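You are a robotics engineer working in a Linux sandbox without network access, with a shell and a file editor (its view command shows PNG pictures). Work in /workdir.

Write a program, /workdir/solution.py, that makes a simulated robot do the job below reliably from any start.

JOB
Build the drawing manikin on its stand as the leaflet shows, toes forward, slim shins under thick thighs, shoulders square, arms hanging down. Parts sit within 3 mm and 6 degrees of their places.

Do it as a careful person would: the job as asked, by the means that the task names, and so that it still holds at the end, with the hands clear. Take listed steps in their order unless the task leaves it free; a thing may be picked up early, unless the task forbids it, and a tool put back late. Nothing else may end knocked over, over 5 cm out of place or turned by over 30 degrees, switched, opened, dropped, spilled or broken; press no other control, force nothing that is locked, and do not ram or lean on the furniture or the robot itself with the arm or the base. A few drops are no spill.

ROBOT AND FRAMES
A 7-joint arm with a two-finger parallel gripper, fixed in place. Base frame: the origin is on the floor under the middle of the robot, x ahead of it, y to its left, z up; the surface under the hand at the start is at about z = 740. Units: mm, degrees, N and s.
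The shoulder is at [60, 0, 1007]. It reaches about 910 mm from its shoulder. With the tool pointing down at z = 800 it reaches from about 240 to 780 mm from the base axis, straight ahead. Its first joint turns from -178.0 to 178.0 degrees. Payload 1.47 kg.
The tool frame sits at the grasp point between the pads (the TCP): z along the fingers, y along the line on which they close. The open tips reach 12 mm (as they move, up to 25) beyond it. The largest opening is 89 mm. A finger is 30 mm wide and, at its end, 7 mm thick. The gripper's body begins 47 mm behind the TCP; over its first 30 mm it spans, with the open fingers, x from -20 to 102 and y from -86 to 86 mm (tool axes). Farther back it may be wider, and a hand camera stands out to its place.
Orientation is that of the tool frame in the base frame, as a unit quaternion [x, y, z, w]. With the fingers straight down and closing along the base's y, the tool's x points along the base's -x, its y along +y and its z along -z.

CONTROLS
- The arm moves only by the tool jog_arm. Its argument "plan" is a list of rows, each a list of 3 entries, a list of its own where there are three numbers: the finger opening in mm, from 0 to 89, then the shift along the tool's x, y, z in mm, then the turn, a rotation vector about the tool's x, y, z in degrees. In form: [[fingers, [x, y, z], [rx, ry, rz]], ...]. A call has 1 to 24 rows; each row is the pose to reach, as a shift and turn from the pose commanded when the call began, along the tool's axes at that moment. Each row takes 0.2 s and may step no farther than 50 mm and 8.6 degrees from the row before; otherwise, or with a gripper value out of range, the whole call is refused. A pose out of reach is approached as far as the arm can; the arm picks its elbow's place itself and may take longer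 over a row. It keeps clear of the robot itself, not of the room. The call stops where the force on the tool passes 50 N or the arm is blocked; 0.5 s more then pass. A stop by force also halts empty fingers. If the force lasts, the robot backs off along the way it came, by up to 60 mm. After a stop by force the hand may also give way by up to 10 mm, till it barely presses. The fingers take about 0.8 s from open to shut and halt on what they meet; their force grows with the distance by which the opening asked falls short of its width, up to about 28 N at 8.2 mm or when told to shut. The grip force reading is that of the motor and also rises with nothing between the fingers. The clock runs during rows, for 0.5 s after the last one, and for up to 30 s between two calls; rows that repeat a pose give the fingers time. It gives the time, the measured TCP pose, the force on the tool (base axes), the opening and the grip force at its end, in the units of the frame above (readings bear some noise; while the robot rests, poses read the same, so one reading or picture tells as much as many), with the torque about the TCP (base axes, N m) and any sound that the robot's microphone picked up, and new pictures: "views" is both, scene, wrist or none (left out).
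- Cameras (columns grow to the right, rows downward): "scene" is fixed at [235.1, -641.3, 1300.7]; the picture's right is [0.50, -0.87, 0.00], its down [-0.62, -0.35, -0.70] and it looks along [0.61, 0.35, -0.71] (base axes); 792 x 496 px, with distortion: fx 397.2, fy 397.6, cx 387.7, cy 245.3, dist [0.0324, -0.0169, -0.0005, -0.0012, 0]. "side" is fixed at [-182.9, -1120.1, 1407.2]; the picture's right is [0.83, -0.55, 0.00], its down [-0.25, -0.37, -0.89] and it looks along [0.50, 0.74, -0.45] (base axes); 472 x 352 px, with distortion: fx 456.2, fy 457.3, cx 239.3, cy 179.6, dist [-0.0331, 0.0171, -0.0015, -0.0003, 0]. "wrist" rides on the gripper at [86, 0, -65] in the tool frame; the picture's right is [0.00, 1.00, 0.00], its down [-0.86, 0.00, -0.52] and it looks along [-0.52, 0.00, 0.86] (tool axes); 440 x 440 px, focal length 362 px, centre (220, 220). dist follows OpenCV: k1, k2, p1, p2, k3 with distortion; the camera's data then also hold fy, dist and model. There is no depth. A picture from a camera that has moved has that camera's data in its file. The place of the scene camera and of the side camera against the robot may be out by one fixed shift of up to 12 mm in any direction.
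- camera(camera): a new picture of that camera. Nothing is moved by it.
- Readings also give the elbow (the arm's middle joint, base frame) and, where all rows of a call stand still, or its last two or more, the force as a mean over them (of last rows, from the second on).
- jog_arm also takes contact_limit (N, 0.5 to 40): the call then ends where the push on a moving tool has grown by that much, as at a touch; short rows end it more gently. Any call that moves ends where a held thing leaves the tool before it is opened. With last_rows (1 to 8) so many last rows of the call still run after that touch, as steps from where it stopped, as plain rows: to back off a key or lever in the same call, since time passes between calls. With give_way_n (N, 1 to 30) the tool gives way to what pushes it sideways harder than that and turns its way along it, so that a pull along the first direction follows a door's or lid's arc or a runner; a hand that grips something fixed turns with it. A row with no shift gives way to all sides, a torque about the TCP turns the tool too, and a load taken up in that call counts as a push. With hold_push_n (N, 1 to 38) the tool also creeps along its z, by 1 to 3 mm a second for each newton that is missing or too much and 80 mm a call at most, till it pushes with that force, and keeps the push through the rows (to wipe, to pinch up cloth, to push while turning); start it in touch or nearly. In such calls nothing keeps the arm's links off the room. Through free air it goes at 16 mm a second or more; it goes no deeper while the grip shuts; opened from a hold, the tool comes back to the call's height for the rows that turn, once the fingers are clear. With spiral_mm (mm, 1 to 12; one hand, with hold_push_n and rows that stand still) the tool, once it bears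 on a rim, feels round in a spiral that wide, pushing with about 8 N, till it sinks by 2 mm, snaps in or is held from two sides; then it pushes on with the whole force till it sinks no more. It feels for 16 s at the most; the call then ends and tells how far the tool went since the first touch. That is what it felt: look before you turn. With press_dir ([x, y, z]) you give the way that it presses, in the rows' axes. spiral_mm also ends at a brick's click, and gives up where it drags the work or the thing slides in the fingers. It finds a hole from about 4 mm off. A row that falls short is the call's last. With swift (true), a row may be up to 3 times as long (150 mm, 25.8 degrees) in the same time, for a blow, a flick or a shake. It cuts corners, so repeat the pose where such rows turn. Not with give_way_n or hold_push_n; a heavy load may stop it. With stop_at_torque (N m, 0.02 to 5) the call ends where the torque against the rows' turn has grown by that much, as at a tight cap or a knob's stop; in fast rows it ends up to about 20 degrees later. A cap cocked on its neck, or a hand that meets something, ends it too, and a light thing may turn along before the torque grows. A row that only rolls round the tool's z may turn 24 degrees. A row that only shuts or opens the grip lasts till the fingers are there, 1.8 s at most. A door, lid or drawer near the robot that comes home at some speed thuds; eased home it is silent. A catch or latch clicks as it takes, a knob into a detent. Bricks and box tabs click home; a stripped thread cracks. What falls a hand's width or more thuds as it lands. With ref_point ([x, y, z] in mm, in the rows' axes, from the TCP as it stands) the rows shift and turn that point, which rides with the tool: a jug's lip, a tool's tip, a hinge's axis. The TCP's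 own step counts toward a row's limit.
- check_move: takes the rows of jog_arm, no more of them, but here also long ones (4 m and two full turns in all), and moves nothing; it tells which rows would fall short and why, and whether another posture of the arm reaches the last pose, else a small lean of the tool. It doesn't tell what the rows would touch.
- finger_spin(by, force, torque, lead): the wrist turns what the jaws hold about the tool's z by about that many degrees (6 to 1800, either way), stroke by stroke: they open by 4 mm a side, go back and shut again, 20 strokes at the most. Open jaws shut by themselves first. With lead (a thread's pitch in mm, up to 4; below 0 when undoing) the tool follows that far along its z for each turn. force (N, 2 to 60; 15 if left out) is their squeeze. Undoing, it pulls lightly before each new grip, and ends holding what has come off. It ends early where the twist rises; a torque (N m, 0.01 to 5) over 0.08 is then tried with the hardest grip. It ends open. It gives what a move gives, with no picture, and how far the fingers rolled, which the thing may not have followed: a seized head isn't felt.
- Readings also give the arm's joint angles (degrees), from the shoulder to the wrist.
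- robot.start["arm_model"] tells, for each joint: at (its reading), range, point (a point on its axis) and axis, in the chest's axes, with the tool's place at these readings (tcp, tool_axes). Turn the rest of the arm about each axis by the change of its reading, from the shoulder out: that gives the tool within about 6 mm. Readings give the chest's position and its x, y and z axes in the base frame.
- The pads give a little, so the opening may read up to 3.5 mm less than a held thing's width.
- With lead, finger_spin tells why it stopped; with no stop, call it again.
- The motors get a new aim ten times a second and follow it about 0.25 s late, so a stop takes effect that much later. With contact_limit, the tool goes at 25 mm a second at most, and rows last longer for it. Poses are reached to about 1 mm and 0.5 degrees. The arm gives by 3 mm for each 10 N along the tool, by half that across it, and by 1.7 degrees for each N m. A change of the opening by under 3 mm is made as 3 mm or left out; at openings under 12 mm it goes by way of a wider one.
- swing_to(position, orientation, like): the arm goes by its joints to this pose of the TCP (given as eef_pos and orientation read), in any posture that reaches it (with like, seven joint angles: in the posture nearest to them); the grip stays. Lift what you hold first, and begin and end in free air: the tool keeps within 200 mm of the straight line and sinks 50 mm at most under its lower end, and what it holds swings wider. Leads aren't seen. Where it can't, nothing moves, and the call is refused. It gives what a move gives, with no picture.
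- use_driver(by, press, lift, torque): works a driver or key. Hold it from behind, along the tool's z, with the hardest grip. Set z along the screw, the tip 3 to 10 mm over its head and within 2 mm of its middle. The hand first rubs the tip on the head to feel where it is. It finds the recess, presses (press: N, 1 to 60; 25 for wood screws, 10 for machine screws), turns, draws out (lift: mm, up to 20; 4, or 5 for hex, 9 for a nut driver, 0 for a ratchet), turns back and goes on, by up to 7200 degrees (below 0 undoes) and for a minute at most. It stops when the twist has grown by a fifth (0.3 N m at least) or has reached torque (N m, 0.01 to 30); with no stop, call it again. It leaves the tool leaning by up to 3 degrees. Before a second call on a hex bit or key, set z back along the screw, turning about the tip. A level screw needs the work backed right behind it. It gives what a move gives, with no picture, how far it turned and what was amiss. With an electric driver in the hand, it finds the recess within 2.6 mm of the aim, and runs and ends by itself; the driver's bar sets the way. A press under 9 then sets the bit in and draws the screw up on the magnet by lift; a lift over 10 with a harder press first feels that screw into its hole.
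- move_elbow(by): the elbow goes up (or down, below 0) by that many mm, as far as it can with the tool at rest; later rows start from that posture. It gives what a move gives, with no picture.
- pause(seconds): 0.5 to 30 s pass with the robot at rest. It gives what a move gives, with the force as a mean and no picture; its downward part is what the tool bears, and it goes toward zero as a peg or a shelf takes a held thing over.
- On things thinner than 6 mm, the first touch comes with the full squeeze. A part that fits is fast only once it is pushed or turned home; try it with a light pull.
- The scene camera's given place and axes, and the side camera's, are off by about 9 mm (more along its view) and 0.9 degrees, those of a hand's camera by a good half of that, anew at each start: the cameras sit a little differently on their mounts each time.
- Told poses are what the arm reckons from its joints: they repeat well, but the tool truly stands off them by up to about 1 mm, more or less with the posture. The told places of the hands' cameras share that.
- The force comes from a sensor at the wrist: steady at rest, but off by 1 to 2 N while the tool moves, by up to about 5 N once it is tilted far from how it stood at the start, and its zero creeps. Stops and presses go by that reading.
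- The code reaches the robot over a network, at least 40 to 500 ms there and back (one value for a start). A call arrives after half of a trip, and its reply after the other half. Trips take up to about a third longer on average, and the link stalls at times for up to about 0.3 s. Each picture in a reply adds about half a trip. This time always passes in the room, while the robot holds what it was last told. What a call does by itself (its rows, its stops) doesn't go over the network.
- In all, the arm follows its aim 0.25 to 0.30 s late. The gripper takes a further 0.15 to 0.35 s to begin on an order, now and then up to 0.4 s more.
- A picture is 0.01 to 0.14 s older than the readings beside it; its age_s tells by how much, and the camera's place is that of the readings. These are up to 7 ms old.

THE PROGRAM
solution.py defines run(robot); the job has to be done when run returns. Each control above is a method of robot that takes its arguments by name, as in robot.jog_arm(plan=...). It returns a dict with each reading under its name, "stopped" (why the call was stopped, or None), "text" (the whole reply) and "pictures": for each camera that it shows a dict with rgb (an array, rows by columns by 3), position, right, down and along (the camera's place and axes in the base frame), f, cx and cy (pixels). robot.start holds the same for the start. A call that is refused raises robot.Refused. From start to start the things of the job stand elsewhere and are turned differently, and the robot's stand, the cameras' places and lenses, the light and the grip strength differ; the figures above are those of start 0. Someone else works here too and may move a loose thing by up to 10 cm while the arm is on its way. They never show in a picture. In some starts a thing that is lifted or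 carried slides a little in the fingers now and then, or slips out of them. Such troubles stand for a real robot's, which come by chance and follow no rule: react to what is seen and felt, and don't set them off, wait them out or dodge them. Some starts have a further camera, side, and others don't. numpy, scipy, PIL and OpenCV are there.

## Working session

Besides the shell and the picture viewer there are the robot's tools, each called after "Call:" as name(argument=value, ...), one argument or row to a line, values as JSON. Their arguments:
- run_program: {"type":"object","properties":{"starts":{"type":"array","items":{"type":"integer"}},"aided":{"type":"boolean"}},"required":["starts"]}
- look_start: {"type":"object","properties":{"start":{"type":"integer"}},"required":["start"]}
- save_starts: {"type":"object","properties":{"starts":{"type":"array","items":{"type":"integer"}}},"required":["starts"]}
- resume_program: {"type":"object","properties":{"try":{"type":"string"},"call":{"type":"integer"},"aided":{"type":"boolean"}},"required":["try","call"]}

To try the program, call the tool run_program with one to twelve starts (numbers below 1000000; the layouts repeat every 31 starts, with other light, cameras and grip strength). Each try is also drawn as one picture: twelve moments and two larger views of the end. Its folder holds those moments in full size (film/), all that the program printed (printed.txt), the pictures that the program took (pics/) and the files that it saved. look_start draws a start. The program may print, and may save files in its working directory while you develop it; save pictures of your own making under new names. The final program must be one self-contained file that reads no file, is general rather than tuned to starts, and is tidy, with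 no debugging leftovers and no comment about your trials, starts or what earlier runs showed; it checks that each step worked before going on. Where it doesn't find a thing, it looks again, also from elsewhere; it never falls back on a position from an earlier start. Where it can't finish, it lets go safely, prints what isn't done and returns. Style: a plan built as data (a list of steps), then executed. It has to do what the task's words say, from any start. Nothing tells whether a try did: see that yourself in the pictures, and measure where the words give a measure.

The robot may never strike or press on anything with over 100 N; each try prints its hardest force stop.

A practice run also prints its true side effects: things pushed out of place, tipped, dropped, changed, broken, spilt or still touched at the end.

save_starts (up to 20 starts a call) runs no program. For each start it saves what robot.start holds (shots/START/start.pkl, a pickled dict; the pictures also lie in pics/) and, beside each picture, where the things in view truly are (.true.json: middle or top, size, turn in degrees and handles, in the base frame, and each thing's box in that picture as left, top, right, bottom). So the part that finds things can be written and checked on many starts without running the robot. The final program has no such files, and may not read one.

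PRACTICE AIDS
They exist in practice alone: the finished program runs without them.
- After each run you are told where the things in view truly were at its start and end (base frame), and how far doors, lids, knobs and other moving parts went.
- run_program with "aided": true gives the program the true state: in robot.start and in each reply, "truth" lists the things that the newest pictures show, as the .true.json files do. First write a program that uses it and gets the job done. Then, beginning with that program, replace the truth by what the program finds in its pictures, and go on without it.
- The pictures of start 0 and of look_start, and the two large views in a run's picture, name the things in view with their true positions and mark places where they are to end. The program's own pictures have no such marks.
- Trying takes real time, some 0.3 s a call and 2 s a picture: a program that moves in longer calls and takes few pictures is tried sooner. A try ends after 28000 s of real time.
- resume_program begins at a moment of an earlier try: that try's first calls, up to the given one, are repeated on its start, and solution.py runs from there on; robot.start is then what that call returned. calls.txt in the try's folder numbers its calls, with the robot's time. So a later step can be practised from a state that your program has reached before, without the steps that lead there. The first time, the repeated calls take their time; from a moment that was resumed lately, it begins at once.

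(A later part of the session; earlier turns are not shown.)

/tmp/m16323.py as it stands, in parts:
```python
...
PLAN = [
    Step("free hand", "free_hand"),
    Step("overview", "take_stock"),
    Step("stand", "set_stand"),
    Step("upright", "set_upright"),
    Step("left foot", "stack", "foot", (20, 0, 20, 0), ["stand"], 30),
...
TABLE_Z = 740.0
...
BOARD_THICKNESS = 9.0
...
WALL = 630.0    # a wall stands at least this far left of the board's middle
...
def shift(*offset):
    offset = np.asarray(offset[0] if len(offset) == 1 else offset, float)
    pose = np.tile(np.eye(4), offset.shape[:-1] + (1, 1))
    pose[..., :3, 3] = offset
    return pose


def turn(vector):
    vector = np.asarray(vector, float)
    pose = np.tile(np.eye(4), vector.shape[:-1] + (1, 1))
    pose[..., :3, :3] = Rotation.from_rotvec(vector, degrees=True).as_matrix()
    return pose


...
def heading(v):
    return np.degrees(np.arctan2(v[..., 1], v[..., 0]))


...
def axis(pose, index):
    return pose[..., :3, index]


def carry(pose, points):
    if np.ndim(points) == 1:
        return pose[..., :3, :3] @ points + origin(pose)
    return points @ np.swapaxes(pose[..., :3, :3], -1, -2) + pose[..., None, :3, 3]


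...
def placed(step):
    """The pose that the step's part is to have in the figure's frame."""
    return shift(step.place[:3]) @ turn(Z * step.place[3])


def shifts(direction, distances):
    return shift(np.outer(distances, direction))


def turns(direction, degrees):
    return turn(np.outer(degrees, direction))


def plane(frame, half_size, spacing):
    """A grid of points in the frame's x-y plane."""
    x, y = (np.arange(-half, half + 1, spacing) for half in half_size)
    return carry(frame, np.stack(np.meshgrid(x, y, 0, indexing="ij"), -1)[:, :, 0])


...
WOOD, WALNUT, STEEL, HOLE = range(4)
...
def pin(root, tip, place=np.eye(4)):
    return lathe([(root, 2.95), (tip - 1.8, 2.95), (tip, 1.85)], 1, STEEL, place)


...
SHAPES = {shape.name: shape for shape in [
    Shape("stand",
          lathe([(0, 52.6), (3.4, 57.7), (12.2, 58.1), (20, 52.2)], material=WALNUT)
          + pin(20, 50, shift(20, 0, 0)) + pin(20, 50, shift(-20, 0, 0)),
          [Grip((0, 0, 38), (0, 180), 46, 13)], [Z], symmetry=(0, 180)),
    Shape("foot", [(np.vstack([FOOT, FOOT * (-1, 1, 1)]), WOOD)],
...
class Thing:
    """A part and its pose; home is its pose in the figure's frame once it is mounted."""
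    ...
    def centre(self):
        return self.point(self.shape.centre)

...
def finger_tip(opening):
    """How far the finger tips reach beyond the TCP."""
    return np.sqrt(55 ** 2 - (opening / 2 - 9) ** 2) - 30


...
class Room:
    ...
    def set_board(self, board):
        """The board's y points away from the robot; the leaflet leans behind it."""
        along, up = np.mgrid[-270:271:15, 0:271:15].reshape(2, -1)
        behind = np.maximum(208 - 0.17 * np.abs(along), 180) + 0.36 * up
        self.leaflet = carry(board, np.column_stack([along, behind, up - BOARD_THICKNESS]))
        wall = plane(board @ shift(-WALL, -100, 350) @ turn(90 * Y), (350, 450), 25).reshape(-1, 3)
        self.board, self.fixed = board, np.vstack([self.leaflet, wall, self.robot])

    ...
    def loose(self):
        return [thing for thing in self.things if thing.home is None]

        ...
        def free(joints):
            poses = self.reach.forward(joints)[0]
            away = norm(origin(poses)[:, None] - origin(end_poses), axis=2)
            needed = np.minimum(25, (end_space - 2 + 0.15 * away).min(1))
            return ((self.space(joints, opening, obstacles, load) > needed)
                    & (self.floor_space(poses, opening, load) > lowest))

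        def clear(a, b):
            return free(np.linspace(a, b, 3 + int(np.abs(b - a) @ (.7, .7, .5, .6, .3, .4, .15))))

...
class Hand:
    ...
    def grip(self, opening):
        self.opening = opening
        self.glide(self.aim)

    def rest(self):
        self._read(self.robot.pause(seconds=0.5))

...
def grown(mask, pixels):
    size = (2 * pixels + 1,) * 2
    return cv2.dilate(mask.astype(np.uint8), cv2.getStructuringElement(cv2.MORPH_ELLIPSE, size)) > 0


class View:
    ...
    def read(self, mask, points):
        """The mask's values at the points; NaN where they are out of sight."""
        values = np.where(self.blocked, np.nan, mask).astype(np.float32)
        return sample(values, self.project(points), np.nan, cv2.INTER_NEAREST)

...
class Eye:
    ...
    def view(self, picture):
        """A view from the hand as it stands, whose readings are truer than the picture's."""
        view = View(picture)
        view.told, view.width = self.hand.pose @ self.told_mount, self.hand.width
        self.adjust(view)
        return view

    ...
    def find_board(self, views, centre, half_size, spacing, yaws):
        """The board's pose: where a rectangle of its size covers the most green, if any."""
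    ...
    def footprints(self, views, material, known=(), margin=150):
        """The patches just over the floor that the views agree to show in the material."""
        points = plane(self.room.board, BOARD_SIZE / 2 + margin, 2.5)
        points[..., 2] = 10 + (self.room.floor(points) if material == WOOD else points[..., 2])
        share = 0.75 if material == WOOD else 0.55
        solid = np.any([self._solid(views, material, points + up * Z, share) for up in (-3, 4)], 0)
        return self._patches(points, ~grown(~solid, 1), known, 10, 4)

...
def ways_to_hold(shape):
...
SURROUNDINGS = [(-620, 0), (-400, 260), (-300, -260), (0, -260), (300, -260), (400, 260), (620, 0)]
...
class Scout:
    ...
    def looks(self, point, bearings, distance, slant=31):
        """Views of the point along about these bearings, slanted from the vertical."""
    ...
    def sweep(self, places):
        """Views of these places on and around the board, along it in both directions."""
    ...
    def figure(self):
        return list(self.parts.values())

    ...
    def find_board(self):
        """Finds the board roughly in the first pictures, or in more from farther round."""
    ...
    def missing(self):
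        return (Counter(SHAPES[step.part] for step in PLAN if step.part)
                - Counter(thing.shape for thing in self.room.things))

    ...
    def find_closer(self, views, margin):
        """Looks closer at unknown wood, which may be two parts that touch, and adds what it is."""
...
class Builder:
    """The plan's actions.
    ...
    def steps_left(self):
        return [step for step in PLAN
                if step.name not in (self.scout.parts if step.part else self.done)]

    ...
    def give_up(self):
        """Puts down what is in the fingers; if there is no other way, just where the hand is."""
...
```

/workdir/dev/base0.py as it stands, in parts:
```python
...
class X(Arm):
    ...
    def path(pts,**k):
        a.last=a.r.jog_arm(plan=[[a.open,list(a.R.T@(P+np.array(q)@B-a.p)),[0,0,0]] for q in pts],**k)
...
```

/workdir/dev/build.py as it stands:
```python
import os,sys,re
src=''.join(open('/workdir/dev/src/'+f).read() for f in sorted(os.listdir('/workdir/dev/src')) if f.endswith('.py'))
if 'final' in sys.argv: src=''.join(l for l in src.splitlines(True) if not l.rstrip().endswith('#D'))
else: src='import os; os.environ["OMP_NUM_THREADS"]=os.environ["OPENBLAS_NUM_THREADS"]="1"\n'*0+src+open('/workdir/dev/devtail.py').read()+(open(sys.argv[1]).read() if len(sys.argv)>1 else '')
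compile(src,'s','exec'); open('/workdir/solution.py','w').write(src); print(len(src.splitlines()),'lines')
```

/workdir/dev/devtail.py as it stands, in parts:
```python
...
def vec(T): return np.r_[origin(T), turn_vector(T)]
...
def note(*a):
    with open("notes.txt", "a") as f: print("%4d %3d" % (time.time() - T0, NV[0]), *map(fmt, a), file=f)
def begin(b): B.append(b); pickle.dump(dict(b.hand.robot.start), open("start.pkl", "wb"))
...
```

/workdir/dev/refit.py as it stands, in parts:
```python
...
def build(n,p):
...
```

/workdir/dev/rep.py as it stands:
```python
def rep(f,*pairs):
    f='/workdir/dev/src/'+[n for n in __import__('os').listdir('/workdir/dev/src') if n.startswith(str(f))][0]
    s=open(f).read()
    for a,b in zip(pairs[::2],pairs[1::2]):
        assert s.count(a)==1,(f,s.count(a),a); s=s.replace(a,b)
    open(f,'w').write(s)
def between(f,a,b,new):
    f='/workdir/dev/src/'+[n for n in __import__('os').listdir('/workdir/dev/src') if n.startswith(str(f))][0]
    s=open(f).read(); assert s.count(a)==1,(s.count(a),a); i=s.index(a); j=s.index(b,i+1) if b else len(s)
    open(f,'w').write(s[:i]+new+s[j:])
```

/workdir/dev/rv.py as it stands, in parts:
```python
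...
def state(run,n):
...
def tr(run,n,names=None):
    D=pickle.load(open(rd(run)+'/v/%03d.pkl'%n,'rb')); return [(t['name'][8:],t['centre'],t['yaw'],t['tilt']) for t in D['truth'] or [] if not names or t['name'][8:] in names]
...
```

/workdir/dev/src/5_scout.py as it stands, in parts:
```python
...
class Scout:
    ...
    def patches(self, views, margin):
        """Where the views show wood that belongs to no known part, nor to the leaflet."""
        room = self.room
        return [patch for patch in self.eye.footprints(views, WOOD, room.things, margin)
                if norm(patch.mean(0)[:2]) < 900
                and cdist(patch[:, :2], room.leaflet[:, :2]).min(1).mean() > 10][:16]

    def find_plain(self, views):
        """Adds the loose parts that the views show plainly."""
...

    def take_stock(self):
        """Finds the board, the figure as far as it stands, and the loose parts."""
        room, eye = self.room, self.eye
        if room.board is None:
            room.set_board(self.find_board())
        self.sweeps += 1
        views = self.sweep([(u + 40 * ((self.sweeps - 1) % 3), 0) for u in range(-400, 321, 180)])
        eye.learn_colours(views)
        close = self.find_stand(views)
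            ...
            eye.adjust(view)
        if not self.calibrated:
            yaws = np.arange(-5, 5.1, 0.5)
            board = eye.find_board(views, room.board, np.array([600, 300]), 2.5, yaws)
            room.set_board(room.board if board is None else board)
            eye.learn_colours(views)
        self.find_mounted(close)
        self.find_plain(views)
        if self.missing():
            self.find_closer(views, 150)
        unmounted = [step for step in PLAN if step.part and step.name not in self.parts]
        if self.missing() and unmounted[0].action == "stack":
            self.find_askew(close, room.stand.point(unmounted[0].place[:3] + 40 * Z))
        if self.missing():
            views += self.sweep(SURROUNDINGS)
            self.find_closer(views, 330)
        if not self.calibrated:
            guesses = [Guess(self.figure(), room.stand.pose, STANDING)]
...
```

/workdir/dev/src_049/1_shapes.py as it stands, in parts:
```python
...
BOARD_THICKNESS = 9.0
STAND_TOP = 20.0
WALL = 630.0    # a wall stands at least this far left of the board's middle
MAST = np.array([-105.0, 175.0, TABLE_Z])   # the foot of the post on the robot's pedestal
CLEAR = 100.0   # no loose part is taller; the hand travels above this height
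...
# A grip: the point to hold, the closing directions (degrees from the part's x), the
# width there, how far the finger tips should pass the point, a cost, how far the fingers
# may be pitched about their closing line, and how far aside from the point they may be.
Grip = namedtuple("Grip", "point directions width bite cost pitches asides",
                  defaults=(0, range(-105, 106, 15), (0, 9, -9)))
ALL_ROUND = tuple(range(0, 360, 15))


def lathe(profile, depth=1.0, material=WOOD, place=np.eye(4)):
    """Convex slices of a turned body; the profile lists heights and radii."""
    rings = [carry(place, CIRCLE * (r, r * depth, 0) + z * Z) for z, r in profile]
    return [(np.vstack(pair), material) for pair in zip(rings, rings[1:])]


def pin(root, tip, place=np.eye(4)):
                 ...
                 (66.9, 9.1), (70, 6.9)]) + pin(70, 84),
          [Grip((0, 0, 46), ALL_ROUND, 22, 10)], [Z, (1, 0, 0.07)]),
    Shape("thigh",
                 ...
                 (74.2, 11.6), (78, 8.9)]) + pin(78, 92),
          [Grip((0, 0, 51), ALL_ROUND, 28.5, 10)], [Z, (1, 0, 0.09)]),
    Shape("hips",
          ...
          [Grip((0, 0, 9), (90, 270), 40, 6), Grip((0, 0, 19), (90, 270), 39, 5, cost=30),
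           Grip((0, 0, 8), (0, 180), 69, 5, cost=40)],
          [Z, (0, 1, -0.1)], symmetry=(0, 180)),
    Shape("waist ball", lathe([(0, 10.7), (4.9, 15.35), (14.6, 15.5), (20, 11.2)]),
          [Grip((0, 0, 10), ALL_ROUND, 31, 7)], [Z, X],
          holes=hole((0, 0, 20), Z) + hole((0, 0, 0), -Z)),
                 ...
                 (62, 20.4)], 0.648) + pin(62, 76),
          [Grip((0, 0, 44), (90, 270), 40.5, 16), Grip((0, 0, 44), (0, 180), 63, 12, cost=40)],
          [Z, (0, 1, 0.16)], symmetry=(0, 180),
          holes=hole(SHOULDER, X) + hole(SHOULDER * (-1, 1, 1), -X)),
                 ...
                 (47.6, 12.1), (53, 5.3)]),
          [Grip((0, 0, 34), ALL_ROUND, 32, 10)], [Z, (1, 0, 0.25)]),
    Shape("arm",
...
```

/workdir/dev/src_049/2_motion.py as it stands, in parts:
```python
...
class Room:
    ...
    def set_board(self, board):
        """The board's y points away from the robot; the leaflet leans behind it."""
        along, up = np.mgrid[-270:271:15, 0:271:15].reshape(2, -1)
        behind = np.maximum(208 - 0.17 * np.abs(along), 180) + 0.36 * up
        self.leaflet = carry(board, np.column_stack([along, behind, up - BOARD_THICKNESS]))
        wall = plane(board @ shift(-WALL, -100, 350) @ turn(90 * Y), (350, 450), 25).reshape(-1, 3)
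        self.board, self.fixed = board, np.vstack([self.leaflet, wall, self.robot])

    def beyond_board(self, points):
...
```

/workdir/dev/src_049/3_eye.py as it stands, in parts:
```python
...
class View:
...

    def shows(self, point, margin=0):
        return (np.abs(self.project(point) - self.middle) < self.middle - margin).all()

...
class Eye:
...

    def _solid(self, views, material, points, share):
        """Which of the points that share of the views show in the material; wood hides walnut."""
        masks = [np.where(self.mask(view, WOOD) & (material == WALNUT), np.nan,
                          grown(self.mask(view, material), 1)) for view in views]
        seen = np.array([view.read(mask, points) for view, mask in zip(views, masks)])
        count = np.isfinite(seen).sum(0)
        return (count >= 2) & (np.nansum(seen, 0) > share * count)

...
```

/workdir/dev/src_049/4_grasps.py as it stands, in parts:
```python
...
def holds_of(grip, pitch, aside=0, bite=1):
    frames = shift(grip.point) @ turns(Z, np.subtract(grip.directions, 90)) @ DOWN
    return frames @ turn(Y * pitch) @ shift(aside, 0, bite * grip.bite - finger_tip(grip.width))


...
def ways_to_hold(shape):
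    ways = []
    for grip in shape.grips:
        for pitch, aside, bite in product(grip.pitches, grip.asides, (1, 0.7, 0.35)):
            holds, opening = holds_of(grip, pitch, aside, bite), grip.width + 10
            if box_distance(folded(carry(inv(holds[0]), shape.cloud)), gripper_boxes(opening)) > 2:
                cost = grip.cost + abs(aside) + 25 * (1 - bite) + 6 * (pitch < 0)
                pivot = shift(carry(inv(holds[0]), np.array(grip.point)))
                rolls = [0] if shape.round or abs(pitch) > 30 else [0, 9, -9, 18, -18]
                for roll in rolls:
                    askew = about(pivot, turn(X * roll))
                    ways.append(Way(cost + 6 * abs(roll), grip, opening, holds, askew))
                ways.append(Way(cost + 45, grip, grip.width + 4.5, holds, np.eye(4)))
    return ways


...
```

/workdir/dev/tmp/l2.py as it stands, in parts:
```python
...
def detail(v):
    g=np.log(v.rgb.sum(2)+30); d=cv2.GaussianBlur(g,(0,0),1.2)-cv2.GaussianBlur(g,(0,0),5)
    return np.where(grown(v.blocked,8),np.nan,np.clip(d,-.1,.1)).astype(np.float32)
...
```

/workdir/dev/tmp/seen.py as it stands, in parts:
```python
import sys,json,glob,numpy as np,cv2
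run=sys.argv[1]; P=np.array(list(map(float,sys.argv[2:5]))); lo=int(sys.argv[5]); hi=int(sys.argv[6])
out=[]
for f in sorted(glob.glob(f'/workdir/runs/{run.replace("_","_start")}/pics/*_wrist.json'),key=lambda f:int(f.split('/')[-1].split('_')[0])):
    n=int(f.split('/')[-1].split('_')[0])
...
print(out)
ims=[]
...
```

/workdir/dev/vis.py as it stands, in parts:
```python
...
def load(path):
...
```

View /tmp/a.png

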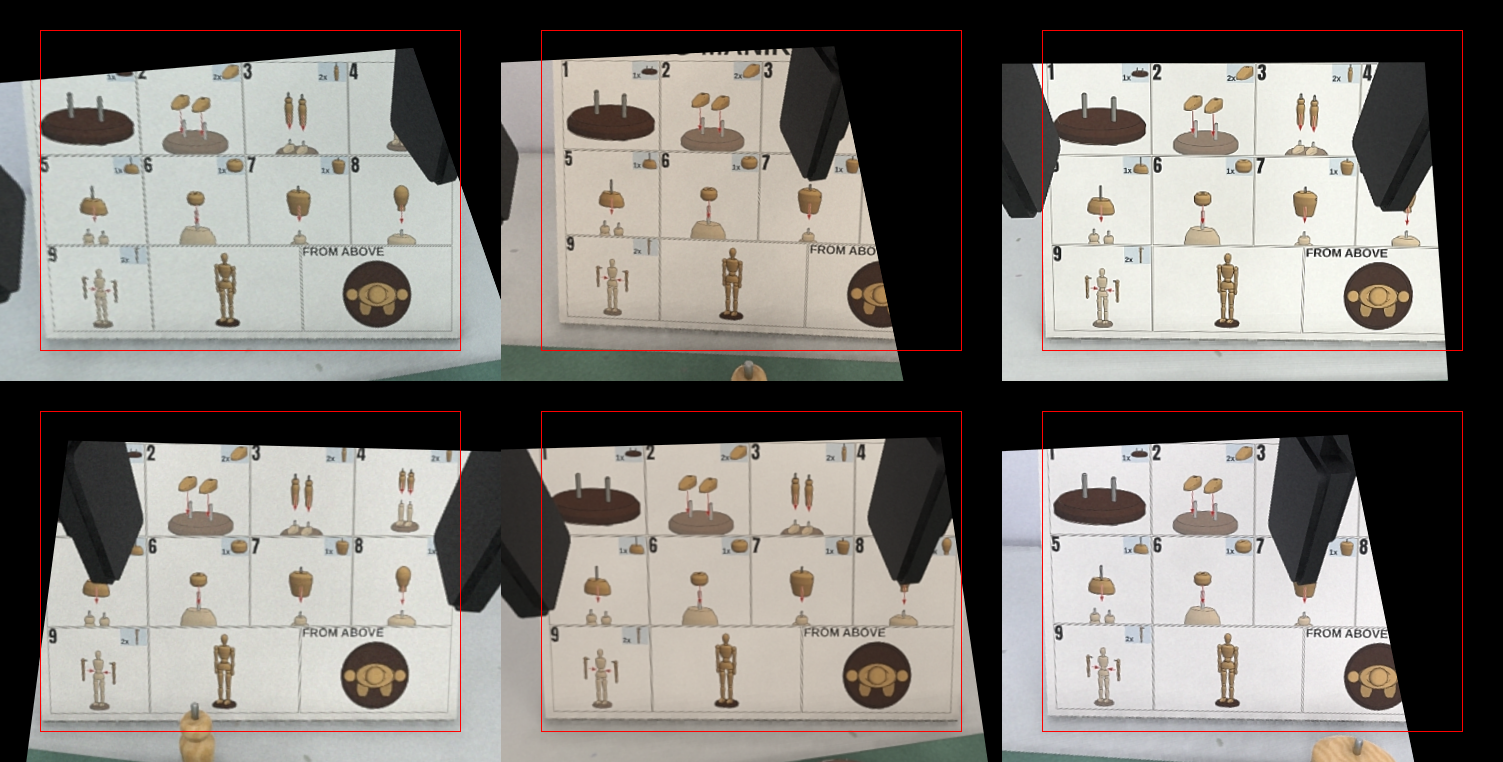

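```bash
cd /workdir/dev; cat > tmp/e1.py <<'E'
import sys; sys.path.insert(0,'/workdir/dev')
from rep import *
rep(1,
'''STAND_TOP = 20.0
''','''STAND_TOP = 20.0
LEAFLET_WIDTH, LEAFLET_LENGTH, LEAFLET_SLOPE = 420, 305, 60
''',
'''# width there, how far the finger tips should pass the point, a cost, how far the fingers
# may be pitched about their closing line, and how far aside from the point they may be.
Grip = namedtuple("Grip", "point directions width bite cost pitches asides",
                  defaults=(0, range(-105, 106, 15), (0, 9, -9)))
ALL_ROUND = tuple(range(0, 360, 15))
''','''# width there, how far the finger tips should pass the point, a cost, how far the fingers
# may be pitched about their closing line, how far aside from the point they may be, and
# how far the closing line is tilted towards the part's z.
Grip = namedtuple("Grip", "point directions width bite cost pitches asides tilt",
                  defaults=(0, range(-105, 106, 15), (0, 9, -9), 0))
ALL_ROUND = tuple(range(0, 360, 15))


def by_its_ends(length, bite=-3.3):
    """Grips for a part that lies against something; by default the tips stop short of its pin."""
    return [Grip((0, 0, length / 2), ALL_ROUND, length, bite, 150, [0], tilt=tilt)
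            for tilt in (90, -90)]
''',
'''[Grip((0, 0, 46), ALL_ROUND, 22, 10)], [Z''','''[Grip((0, 0, 46), ALL_ROUND, 22, 10)] + by_its_ends(70), [Z''',
'''[Grip((0, 0, 51), ALL_ROUND, 28.5, 10)], [Z''','''[Grip((0, 0, 51), ALL_ROUND, 28.5, 10)] + by_its_ends(78), [Z''',
'''Grip((0, 0, 8), (0, 180), 69, 5, cost=40)],''','''Grip((0, 0, 8), (0, 180), 69, 5, cost=40)] + by_its_ends(34),''',
'''[Grip((0, 0, 10), ALL_ROUND, 31, 7)], [Z, X],''','''[Grip((0, 0, 10), ALL_ROUND, 31, 7)] + by_its_ends(20, 7), [Z, X],''',
'''63, 12, cost=40)],
          [Z, (0, 1, 0.16)]''','''63, 12, cost=40)]
          + by_its_ends(62), [Z, (0, 1, 0.16)]''',
'''[Grip((0, 0, 34), ALL_ROUND, 32, 10)], [Z''','''[Grip((0, 0, 34), ALL_ROUND, 32, 10)] + by_its_ends(53, 5), [Z''')
rep(2,
'''        """The board's y points away from the robot; the leaflet leans behind it."""
        along, up = np.mgrid[-270:271:15, 0:271:15].reshape(2, -1)
        behind = np.maximum(208 - 0.17 * np.abs(along), 180) + 0.36 * up
        self.leaflet = carry(board, np.column_stack([along, behind, up - BOARD_THICKNESS]))
        wall = plane(board @ shift(-WALL, -100, 350) @ turn(90 * Y), (350, 450), 25).reshape(-1, 3)
        self.board, self.fixed = board, np.vstack([self.leaflet, wall, self.robot])
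''','''        """The board's y points away from the robot.

        The leaflet leans behind it; until it is measured, all the room it may take is kept free.
        """
        along, up = np.mgrid[-270:271:15, 0:271:15].reshape(2, -1)
        behind = np.maximum(208 - 0.17 * np.abs(along), 180) + 0.36 * up
        self.board = board
        self.set_leaflet(carry(board, np.column_stack([along, behind, up - BOARD_THICKNESS])))

    def set_leaflet(self, points):
        wall = plane(self.board @ shift(-WALL, -100, 350) @ turn(90 * Y), (350, 450), 25)
        self.leaflet, self.fixed = points, np.vstack([points, wall.reshape(-1, 3), self.robot])
''')
rep(3,
'''    def shows(self, point, margin=0):''','''    def detail(self):
        """The fine changes of brightness, away from the hand."""
        fine, broad = (cv2.GaussianBlur(np.log(self.rgb.sum(2) + 30), (0, 0), s) for s in (1.5, 5))
        return np.where(grown(self.blocked, 8), np.nan, np.clip(fine - broad, -0.1, 0.1))

    def shows(self, point, margin=0):''',
'''    def _solid(self, views, material, points, share):''','''    def find_leaflet(self, views):
        """Points on the leaflet, which leans where the views agree on what it shows, if they do."""
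        details, slope, half = [view.detail() for view in views], turn(X * LEAFLET_SLOPE), 340

        def agreement(foot):
            points = plane(foot @ slope @ shift(0, 110, 0), (half, 100), 3)
            seen = np.array([view.read(detail, points) for view, detail in zip(views, details)])
            other = np.roll(seen, 1, 0)
            return np.nansum(seen * other, (0, 2)) / (np.nansum(seen ** 2 + other ** 2) / 2 + 1e-6)

        foot = self.room.board @ shift(0, 210, -BOARD_THICKNESS)
        for steps in (np.arange(-40, 41, 4), np.arange(-4, 4.1, 1)):
            feet = foot @ shifts(Y, steps)[:, None] @ turns(Z, 0.4 * steps)
            foot = max(feet.reshape(-1, 4, 4), key=lambda foot: agreement(foot).sum())
        covered = np.convolve(agreement(foot), np.ones(LEAFLET_WIDTH // 3), "valid")
        note("leaflet", vec(inv(self.room.board) @ foot), covered.max(), 3 * np.flatnonzero(covered > 0.97 * covered.max())[[0, -1]] - half)  #D
        if covered.max() < 0.45:
            return None
        left = 3 * np.flatnonzero(covered > 0.97 * covered.max()) - half
        grid = product(range(left[0], left[-1] + LEAFLET_WIDTH, 5),
                       [*range(0, 60, 4), *range(LEAFLET_LENGTH, 60, -15)], [0])
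        return carry(foot @ slope, np.array(list(grid)))

    def _solid(self, views, material, points, share):''')
rep(4,
'''    return frames @ turn(Y * pitch) @ shift(aside, 0, bite * grip.bite - finger_tip(grip.width))''',
'''    frames = frames @ turn(X * grip.tilt) @ turn(Y * pitch)
    return frames @ shift(aside, 0, bite * grip.bite - finger_tip(grip.width))''',
'''[0] if shape.round or abs(pitch) > 30 else''','''[0] if shape.round or grip.tilt or abs(pitch) > 30 else''')
rep(5,
'''        room = self.room
        return [patch for patch in self.eye.footprints(views, WOOD, room.things, margin)
                if norm(patch.mean(0)[:2]) < 900
                and cdist(patch[:, :2], room.leaflet[:, :2]).min(1).mean() > 10][:16]
''','''        room = self.room
        printed = room.leaflet[room.leaflet[:, 2] > TABLE_Z + 25]
        return [patch for patch in self.eye.footprints(views, WOOD, room.things, margin)
                if norm(patch.mean(0)[:2]) < 900
                and cdist(patch[:, :2], printed[:, :2]).min(1).mean() > 10][:16]
''',
'''    def take_stock(self):''','''    def find_leaflet(self, views):
        """Measures the leaflet, so that the hand may go near it, and looks along its foot."""
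        board, close = self.room.board, []
        for along, bearing in ((-110, 25), (0, -35), (0, 35), (110, -25)):
            close += self.looks(carry(board, np.array([along, 225, 50])),
                                [heading(axis(board, 1)) + bearing], 380, 50)
        points = self.eye.find_leaflet(close) if len(close) > 1 else None
        if points is not None:
            self.room.set_leaflet(points)
        views += close
        self.find_closer(views, 150)

    def take_stock(self):''',
'''        if self.missing():
            views += self.sweep(SURROUNDINGS)''','''        if self.missing() or any(cdist([thing.centre()], room.leaflet).min() < 45
                                 for thing in room.loose()):
            self.find_leaflet(views)
        if self.missing():
            views += self.sweep(SURROUNDINGS)''')
E
python tmp/e1.py; cat > tmp/l3.py <<'E'
import sys; sys.path.insert(0,'/workdir/dev')
from rv import *
DATA=pickle.load(open('/tmp/lv.pkl','rb'))
for run,F,board,views in DATA:
    b,_=state(run,10); b.room.set_board(board); t=time.time()
    P=b.scout.eye.find_leaflet(views)
    Q=carry(inv(F@shift(0,-2.5,0)@turn(X*60)),P); print(run,len(P),Q.min(0),Q.max(0),round(time.time()-t,1))
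for n,s in SHAPES.items(): print(n,len(ways_to_hold(s)),sum(w.grip.tilt!=0 for w in ways_to_hold(s)))
E
python tmp/l3.py
```

```text
leaflet [ -0.19 225.02  -9.     0.     0.   -10.4 ] 0.92 [-292 -202]
052_153 3264 [-254.86    0.09   -0.92] [250.4  305.53  -0.15] 3.2
leaflet [ -0. 186.  -9.   0.   0.   0.] 0.74 [-208 -121]
052_163 3264 [-291.35   -1.8    -0.7 ] [214.96 305.4    3.12] 3.2
leaflet [ -0.11 220.    -9.     0.     0.    -3.2 ] 0.89 [-214 -151]
052_156 3104 [-262.71   -0.96   -0.51] [218.08 305.29   1.67] 3.3
leaflet [  0.  230.   -9.    0.    0.    8.4] 0.91 [-274 -181]
052_155 3296 [-253.84   -0.08   -0.63] [256.42 305.37   0.14] 3.2
leaflet [ -0.19 217.02  -9.     0.     0.   -10.4 ] 0.92 [-259 -166]
052_161 3296 [-259.32   -0.49   -2.23] [251.73 306.29   0.85] 3.3
leaflet [  0.06 209.    -9.     0.     0.     3.2 ] 0.91 [-211 -130]
052_157 3232 [-285.95   -1.14   -0.3 ] [214.84 305.17   1.97] 3.1
leaflet [  0.19 222.98  -9.     0.     0.   -11.2 ] 0.92 [-289 -199]
052_29 3264 [-253.31   -0.63   -0.44] [252.22 305.25   1.09] 3.1
leaflet [  0.06 189.    -9.     0.     0.     2.8 ] 0.90 [-325 -217]
052_5014 3392 [-250.05   -0.99   -0.66] [275.74 305.38   1.72] 2.9
stand 296 0
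foot 1302 0
shin 294 24
thigh 294 24
hips 1260 0
waist ball 306 36
chest 912 12
head 306 36
arm 588 0
```

```bash
cd /workdir/dev; cat > tmp/e1.py <<'E'
import sys; sys.path.insert(0,'/workdir/dev')
from rep import *
rep(1,'by_its_ends(34)','by_its_ends(34, -5)')
rep(3,'left = 3 * np.flatnonzero(covered > 0.97 *','left = 3 * np.flatnonzero(covered > 0.98 *')
E
python tmp/e1.py
grep -n "" /workdir/runs/050_start163/calls.txt | sed -n '100,116p' | tr '\n' ';'; echo; sed -n '412,432p' /workdir/runs/050_start153/calls.txt | tr '\n' ';'
cat > tmp/mid.py <<'E'
# usage: mid.py START "stand x y yaw" n_mounted [stop step]
import sys,subprocess
start,stand,n=sys.argv[1],sys.argv[2],int(sys.argv[3]); stop=sys.argv[4] if len(sys.argv)>4 else None
tail=f'''
def run(robot):
    robot.start = pickle.load(open("/workdir/shots/{start}/start.pkl", "rb"))
    builder, failures = Builder(robot), Counter(); begin(builder)
    r, h, s = builder.room, builder.hand, builder.scout
    r.set_board(s.find_board()); h.aim = None; h.rest(); h.opening = min(h.width, 88)
    if {n}:
        x, y, yaw = {tuple(map(float,stand.split()))}
        r.stand = s.parts["stand"] = Thing(SHAPES["stand"], shift(x, y, 749) @ turn(Z * yaw)); r.stand.home = np.eye(4); r.stand.match = 1
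        for step in [p for p in PLAN if p.part][:{n}]:
            t = s.parts[step.name] = Thing(SHAPES[step.part], r.stand.pose @ placed(step)); t.home = placed(step)
        r.things = s.figure()
    while steps := builder.steps_left():
        step = steps[0]
        if step.name == {stop!r}: return
        note("STEP", step.name)
        try:
            getattr(builder, step.action)(step)
            builder.done.add(step.name)
        except builder.troubles as trouble:
            print(f"{{step.name}}: {{trouble}}")
            note("TROUBLE", trouble, *([] if isinstance(trouble, Trouble) else [traceback.format_exc()]))
            builder.done.clear()
            failures[step.name] += 1
            if failures[step.name] == 4:
                builder.give_up(); print("Not done"); return
'''
open('/tmp/tail.py','w').write(tail); subprocess.run([sys.executable,'/workdir/dev/build.py','/tmp/tail.py'])
E
python tmp/mid.py 153 "364 451 -96" 4 hips
```

```text
100:100 173.2 s swing_to;101:101 174.3 s pause;102:102 174.4 s camera;103:103 176.6 s swing_to;104:104 177.8 s swing_to;105:105 179.0 s pause;106:106 179.1 s camera;107:107 181.7 s swing_to;108:108 184.1 s swing_to;109:109 185.2 s pause;110:110 185.3 s camera;111:111 187.5 s swing_to;112:112 188.6 s pause;113:113 188.8 s camera;114:114 190.9 s swing_to;115:115 192.1 s pause;116:116 192.2 s camera;
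412 831.3 s swing_to;413 832.7 s pause;414 833.2 s camera;415 835.4 s swing_to;416 837.5 s swing_to;417 838.9 s pause;418 839.4 s camera;419 844.0 s swing_to;420 847.2 s swing_to;421 848.7 s pause;422 849.1 s camera;423 851.5 s swing_to;424 853.5 s swing_to;425 855.0 s pause;426 855.5 s camera;427 883.0 s swing_to;428 886.5 s swing_to;429 888.0 s pause;430 888.5 s camera;431 893.3 s swing_to;432 897.1 s swing_to;2227 lines
```

Call:
resume_program(
  try="050_start153",
  call=426,
  aided=true,
)

```text
start 153: the program ran to its end; ended at 1140 s after 113 calls; force stops 0; side effects: none; picture: runs/053_start153/film.png
truly, at the start (base frame, mm): manikin stand middle [362.0, 453.0, 774.0], turned -116.0 degrees; manikin foot middle [357.0, 168.0, 754.0], turned -28.0 degrees; manikin shin middle [235.0, 572.0, 791.0], turned 133.0 degrees; manikin thigh middle [408.0, 574.0, 795.0], turned -28.0 degrees; manikin foot middle [400.0, 215.0, 757.0], turned 82.0 degrees; manikin shin middle [439.0, 124.0, 791.0], turned -176.0 degrees; manikin thigh middle [621.0, 145.0, 795.0], turned 25.0 degrees; manikin hips middle [313.0, 598.0, 783.0], turned -123.0 degrees; manikin waist ball middle [218.0, 341.0, 759.0], turned 125.0 degrees; manikin chest middle [505.0, 53.0, 787.0], turned -35.0 degrees; manikin head middle [598.0, 259.0, 775.0], turned -46.0 degrees; manikin arm middle [164.0, 602.0, 757.0], turned 136.0 degrees; manikin arm middle [716.0, 61.0, 757.0], turned -44.0 degrees; manikin work board middle [439.0, 331.0, 750.0], turned -44.0 degrees
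truly, at the end (base frame, mm): manikin stand middle [364.0, 451.0, 774.0], turned -96.0 degrees; manikin foot middle [354.0, 472.0, 777.0], turned -96.0 degrees; manikin shin middle [366.0, 471.0, 827.0], turned 26.0 degrees; manikin thigh middle [362.0, 431.0, 901.0], turned -120.0 degrees; manikin foot middle [350.0, 432.0, 777.0], turned -96.0 degrees; manikin shin middle [362.0, 431.0, 827.0], turned -51.0 degrees; manikin thigh middle [366.0, 471.0, 901.0], turned 17.0 degrees; manikin hips middle [313.0, 598.0, 783.0], turned -123.0 degrees; manikin waist ball middle [218.0, 341.0, 759.0], turned 125.0 degrees; manikin chest middle [505.0, 53.0, 787.0], turned -35.0 degrees; manikin head middle [598.0, 259.0, 775.0], turned -46.0 degrees; manikin arm middle [164.0, 602.0, 757.0], turned 136.0 degrees; manikin arm middle [716.0, 61.0, 757.0], turned -44.0 degrees; manikin work board middle [439.0, 331.0, 750.0], turned -44.0 degrees; manikin leaflet middle [655.0, 577.0, 873.0], turned -55.0 degrees
```

```bash
cd /workdir/dev; cut -c1-200 ../runs/053_start153/notes.txt | grep -v "filled\|plain"; cat ../runs/053_start153/stops.txt | head; python tmp/mid.py 163 "0 0 0" 0 "left shin"
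```

```text
1159   0 STEP free hand
1160   0 STEP overview
1250  14 bends (452.00 452.00 461.00 457.00 440.00 452.00 448.00 447.00 451.00 453.00 456.00)
1307  17 patch 4 thigh [510.43  43.32 781.14] [ 0.   -0.06  1.  ] -0.15 0.07
1324  17 askew (thigh [502.66  52.26 774.08] [ 0.39 -0.06  0.92] 0.10 -7.00)
1335  17 askew (thigh [282.47 430.99 907.56] [-0.11 -0.11 -0.99] 0.18 -191.00)
1401  21 leaflet [ -0.19 225.02  -9.     0.     0.   -10.4 ] 0.90 [-295 -187]
1430  24 patch 311 thigh [553.9  508.82 753.28] [0.99 0.07 0.09] 0.88 1.00
1434  24 stock [3.83 7.72 7.25 0.07 0.63 0.04] [438.34 329.34 749.  ] [364.45 451.22 749.     0.     0.   -96.53] () (stand left foot right foot left shin right shin left thigh)
1434  24 STEP stand
1434  24 STEP upright
1434  24 STEP right thigh
1457  25 take thigh 95.77 31.25 [   5.54  -20.66   59.66 -115.36   88.52   47.78] [ 0.07  0.11 -0.03] 1.00 96.00
1466  25 width 28.80 [-0.47  0.17  0.06]
1491  26 load thigh [-0.4   0.06 -0.01  0.07  0.5  -0.  ] 0.74 0.47 74.00
1504  27 load thigh [-0.45  0.13 -0.02 -0.11  0.53  0.02] 0.79 0.47 87.00
1504  27 sight 2 ((right shin [ 0.4  -0.04  0.13  0.06 -0.06 -0.38] 1.00 138.00))
1504  27 pins [-0.17 -0.29 14.13] 0.00
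1521  27 peck [0. 0.] [-0.26 -0.16 -6.26]
1528  27 seat 4 [ 0.02 -0.61 -0.15 -0.01 -0.25  0.14]
1537  28 load thigh [-0.29  0.09 -0.07  0.1   0.54  0.14] 0.77 0.47 65.00
1537  28 seated [ 0.18 -0.73 -0.22 -0.01 -0.31 -0.09]
1556  29 after right thigh [ 0.65 -0.39  0.05  0.63  0.08  0.66] (1.08 0.63) 1.00 96.00
1528  27 [353. 489. 914.] 28.8 [-0.1  0.3  2.2] stopped in row 11: the force on the tool changed by as much as was asked; the commanded pose now lies on the row's line, as far along as the tool got
2227 lines
```

Call:
resume_program(
  try="050_start163",
  call=116,
  aided=true,
)

```text
start 163: the program ran to its end; ended at 1205 s after 549 calls; force stops 0; side effects: none; picture: runs/054_start163/film.png
truly, at the start (base frame, mm): manikin stand middle [349.0, 384.0, 774.0], turned -168.0 degrees; manikin foot middle [147.0, 452.0, 757.0], turned 176.0 degrees; manikin shin middle [76.0, 432.0, 791.0], turned 15.0 degrees; manikin thigh middle [342.0, 563.0, 795.0], turned -2.0 degrees; manikin foot middle [730.0, 137.0, 757.0], turned 130.0 degrees; manikin shin middle [390.0, 59.0, 782.0], turned -141.0 degrees; manikin thigh middle [516.0, 303.0, 795.0], turned 128.0 degrees; manikin hips middle [226.0, 246.0, 783.0], turned 64.0 degrees; manikin waist ball middle [147.0, 539.0, 759.0], turned 135.0 degrees; manikin chest middle [375.0, 221.0, 787.0], turned 9.0 degrees; manikin head middle [452.0, 179.0, 775.0], turned 54.0 degrees; manikin arm middle [117.0, 579.0, 757.0], turned 135.0 degrees; manikin arm middle [663.0, 32.0, 757.0], turned -45.0 degrees; manikin work board middle [389.0, 304.0, 750.0], turned -45.0 degrees; manikin leaflet middle [654.0, 444.0, 873.0], turned -46.0 degrees
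truly, at the end (base frame, mm): manikin stand middle [349.0, 384.0, 774.0], turned -148.0 degrees; manikin foot middle [373.0, 385.0, 777.0], turned 32.0 degrees; manikin shin middle [76.0, 432.0, 791.0], turned 15.0 degrees; manikin thigh middle [342.0, 563.0, 795.0], turned -2.0 degrees; manikin foot middle [674.0, 281.0, 750.0], turned -23.0 degrees; manikin shin middle [390.0, 59.0, 782.0], turned -141.0 degrees; manikin thigh middle [516.0, 303.0, 795.0], turned 128.0 degrees; manikin hips middle [226.0, 246.0, 783.0], turned 64.0 degrees; manikin waist ball middle [147.0, 539.0, 759.0], turned 135.0 degrees; manikin chest middle [375.0, 221.0, 787.0], turned 9.0 degrees; manikin head middle [452.0, 179.0, 775.0], turned 54.0 degrees; manikin arm middle [119.0, 577.0, 755.0], turned 135.0 degrees; manikin arm middle [662.0, 33.0, 755.0], turned -45.0 degrees; manikin work board middle [389.0, 304.0, 750.0], turned -45.0 degrees; manikin leaflet middle [655.0, 445.0, 873.0], turned -45.0 degrees
left foot: the foot slipped in the fingers
left foot: the foot slipped in the fingers
right foot: the foot is out of the hand's reach
right foot: the foot is out of the hand's reach
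right foot: the foot is out of the hand's reach
right foot: the foot is out of the hand's reach
Not done
```

```bash
cd /workdir/dev; cut -c1-190 ../runs/054_start163/notes.txt | grep -v "filled\|plain\|load\|peck" | tail -60; tail -5 ../runs/054_start163/stops.txt | cut -c1-150
```

```text
 379  19 TROUBLE the foot slipped in the fingers
 379  19 STEP free hand
 385  19 STEP overview
 547  36 patch 102 foot [677.84 267.09 750.72] [-1.   -0.04  0.06] 0.86 0.97
 584  40 leaflet [  0.  186.   -9.    0.    0.   -0.8] 0.68 [-211 -118]
 585  40 stock [ 1.7  -0.2  -8.71 -0.14  0.46 -0.17] [391.79 302.78 749.  ] [350.03 384.1  749.    -0.    -0.    32.38] () (stand)
 585  40 STEP stand
 586  40 turn 0
 586  40 STEP upright
 586  40 STEP left foot
 607  41 take foot 352.48 85.25 [  0.     5.92 -12.58  46.72 -46.72  80.93] [-2.27  2.22  0.16] 1.00 56.00
 615  41 width 20.50 [0.52 0.05 0.31]
 660  43 parked [0. 0. 1.] 1.00
 673  44 take foot 37.24 7.50 [ -0.     9.    28.89 127.28 127.28  -0.  ] [ 2.72 -2.18  0.  ] 1.00 73.00
 681  44 width 19.60 [ 0.29  0.14 -0.29]
 689  44 TROUBLE the foot slipped in the fingers
 689  44 STEP free hand
 691  44 STEP overview
 841  62 leaflet [  0.  185.   -9.    0.    0.   -0.8] 0.70 [-211 -118]
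 842  62 stock [ 1.7  -0.2  -8.71 -0.14  0.46 -0.17] [391.79 302.78 749.  ] [350.06 384.28 749.    -0.    -0.    32.88] () (stand)
 842  62 STEP stand
 843  62 turn 0
 843  62 STEP upright
 843  62 STEP left foot
 857  63 take foot 104.82 76.50 [  -0.    -19.     29.18 -127.28  127.28    0.  ] [-1.69  1.85  0.  ] 1.00 82.00
 865  63 width 20.70 [-0.41  0.2  -0.19]
 900  66 sight 3 ((stand [ 0.  0.  0.  0. -0. -0.] 0.96 902.00))
 900  66 pins [-0.  0. 30.] 0.00
 991  66 seat 4 [-1.18  0.21  0.65  0.02  0.02 -0.05]
 991  66 seated [-1.18  0.21  0.65  0.02  0.02 -0.05]
1004  67 after left foot [-0.42 -0.31 -0.02 -0.12 -0.44 -0.56] (0.63 0.73) 1.00 62.00
1004  67 STEP right foot
1021  67 nudge foot [ 691.83  212.07  780.26 -128.75  -74.33  -53.33] [ 664.33  259.71  780.26 -128.75  -74.33  -53.33]
1187  85 leaflet [  0.  187.   -9.    0.    0.    0.4] 0.68 [-214 -118]
1188  85 stock [ 1.7  -0.2  -8.71 -0.14  0.46 -0.17] [391.79 302.78 749.  ] [349.57 383.9  749.    -0.    -0.    32.65] () (stand left foot)
1191  85 TROUBLE the foot is out of the hand's reach
1191  85 STEP free hand
1198  85 STEP overview
1339 103 leaflet [  0.  187.   -9.    0.    0.   -0.4] 0.70 [-211 -118]
1340 103 stock [ 1.7  -0.2  -8.71 -0.14  0.46 -0.17] [391.79 302.78 749.  ] [349.65 383.93 749.    -0.    -0.    32.43] () (stand left foot)
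1340 103 STEP stand
1340 103 STEP upright
1340 103 STEP right foot
1342 103 TROUBLE the foot is out of the hand's reach
1342 103 STEP free hand
1349 103 STEP overview
1479 121 leaflet [  0.  187.   -9.    0.    0.   -0.4] 0.70 [-211 -121]
1480 121 stock [ 1.7  -0.2  -8.71 -0.14  0.46 -0.17] [391.79 302.78 749.  ] [349.67 383.88 749.    -0.    -0.    32.21] () (stand left foot)
1480 121 STEP stand
1480 121 STEP upright
1480 121 STEP right foot
1482 121 TROUBLE the foot is out of the hand's reach
1482 121 STEP free hand
1486 121 STEP overview
1635 139 leaflet [  0.  187.   -9.    0.    0.   -0.4] 0.72 [-211 -121]
1636 139 stock [ 1.7  -0.2  -8.71 -0.14  0.46 -0.17] [391.79 302.78 749.  ] [349.72 383.96 749.    -0.    -0.    32.02] () (stand left foot)
1636 139 STEP stand
1636 139 STEP upright
1636 139 STEP right foot
1638 139 TROUBLE the foot is out of the hand's reach
 929  66 [376. 382. 828.] 20.7 [ 0.  -0.3  0.7] stopped in row 6: the force on the tool changed by as much as was asked; the commanded pose now lies o
 940  66 [377. 379. 826.] 20.7 [ 0.3 -0.2  0.3] stopped in row 6: the force on the tool changed by as much as was asked; the commanded pose now lies o
 949  66 [375. 381. 828.] 20.7 [ 0.4 -0.5  0.5] stopped in row 5: the force on the tool changed by as much as was asked; the commanded pose now lies o
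 961  66 [378. 382. 828.] 20.7 [ 0.1 -0.6  0.3] stopped in row 5: the force on the tool changed by as much as was asked; the commanded pose now lies o
 991  66 [376. 379. 798.] 20.7 [ 0.4 -0.5  0.6] stopped in row 22: the force on the tool changed by as much as was asked; the commanded pose now lies 
```

```bash
cd /workdir/dev; python tmp/seen.py 054_163 676 278 750 395 470 /tmp/a.png; python - <<'E'
import sys; sys.path.insert(0,'/workdir/dev')
from rv import *
for n in (67,86):
    b,v=state('054_163',n); r=b.room
    for t in r.loose():
        if t.shape.name=='foot':
            P=carry(inv(r.board)@t.pose,t.shape.points); print(n,t.up(),vec(inv(r.board)@t.pose),P.min(0),P.max(0), np.round(P[:12]))
print(tr('054_163',85,['foot','work board','leaflet']))
E
```

```text
[(400, 68, 238, 514), (404, 26, 42, 348), (408, 121, 191, 425), (468, 418, 126, 394)]
67 [-1.   -0.03  0.06] [225.95 165.63   1.77 -85.32  51.14  88.89] [210.14 160.17  -7.67] [257.57 185.11  13.56] [[216. 161.  -5.]
 [222. 164.  -8.]
 [247. 177.  -8.]
 [258. 181.  -2.]
 [210. 171.  -4.]
 [213. 175.  -7.]
 [230. 182.  -6.]
 [244. 184.  -7.]
 [256. 185.  -2.]
 [212. 177.  -4.]
 [214. 178.  -4.]
 [226. 184.  -5.]]
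86 [-1.   -0.05  0.04] [209.24 172.31   0.33 -84.07  53.21  85.23] [193.63 167.56  -9.17] [241.85 190.39  12.29] [[199. 168.  -7.]
 [205. 171.  -9.]
 [231. 182.  -9.]
 [242. 186.  -3.]
 [194. 179.  -6.]
 [198. 183.  -8.]
 [214. 188.  -8.]
 [228. 190.  -9.]
 [240. 190.  -3.]
 [196. 184.  -6.]
 [198. 185.  -6.]
 [210. 190.  -6.]]
[('foot', [373.0, 385.0, 777.0], 32.0, 0), ('foot', [674.0, 281.0, 750.0], -23.0, 90), ('work board', [389.0, 304.0, 750.0], -45.0, 0), ('leaflet', [655.0, 445.0, 873.0], -45.0, 0)]
```

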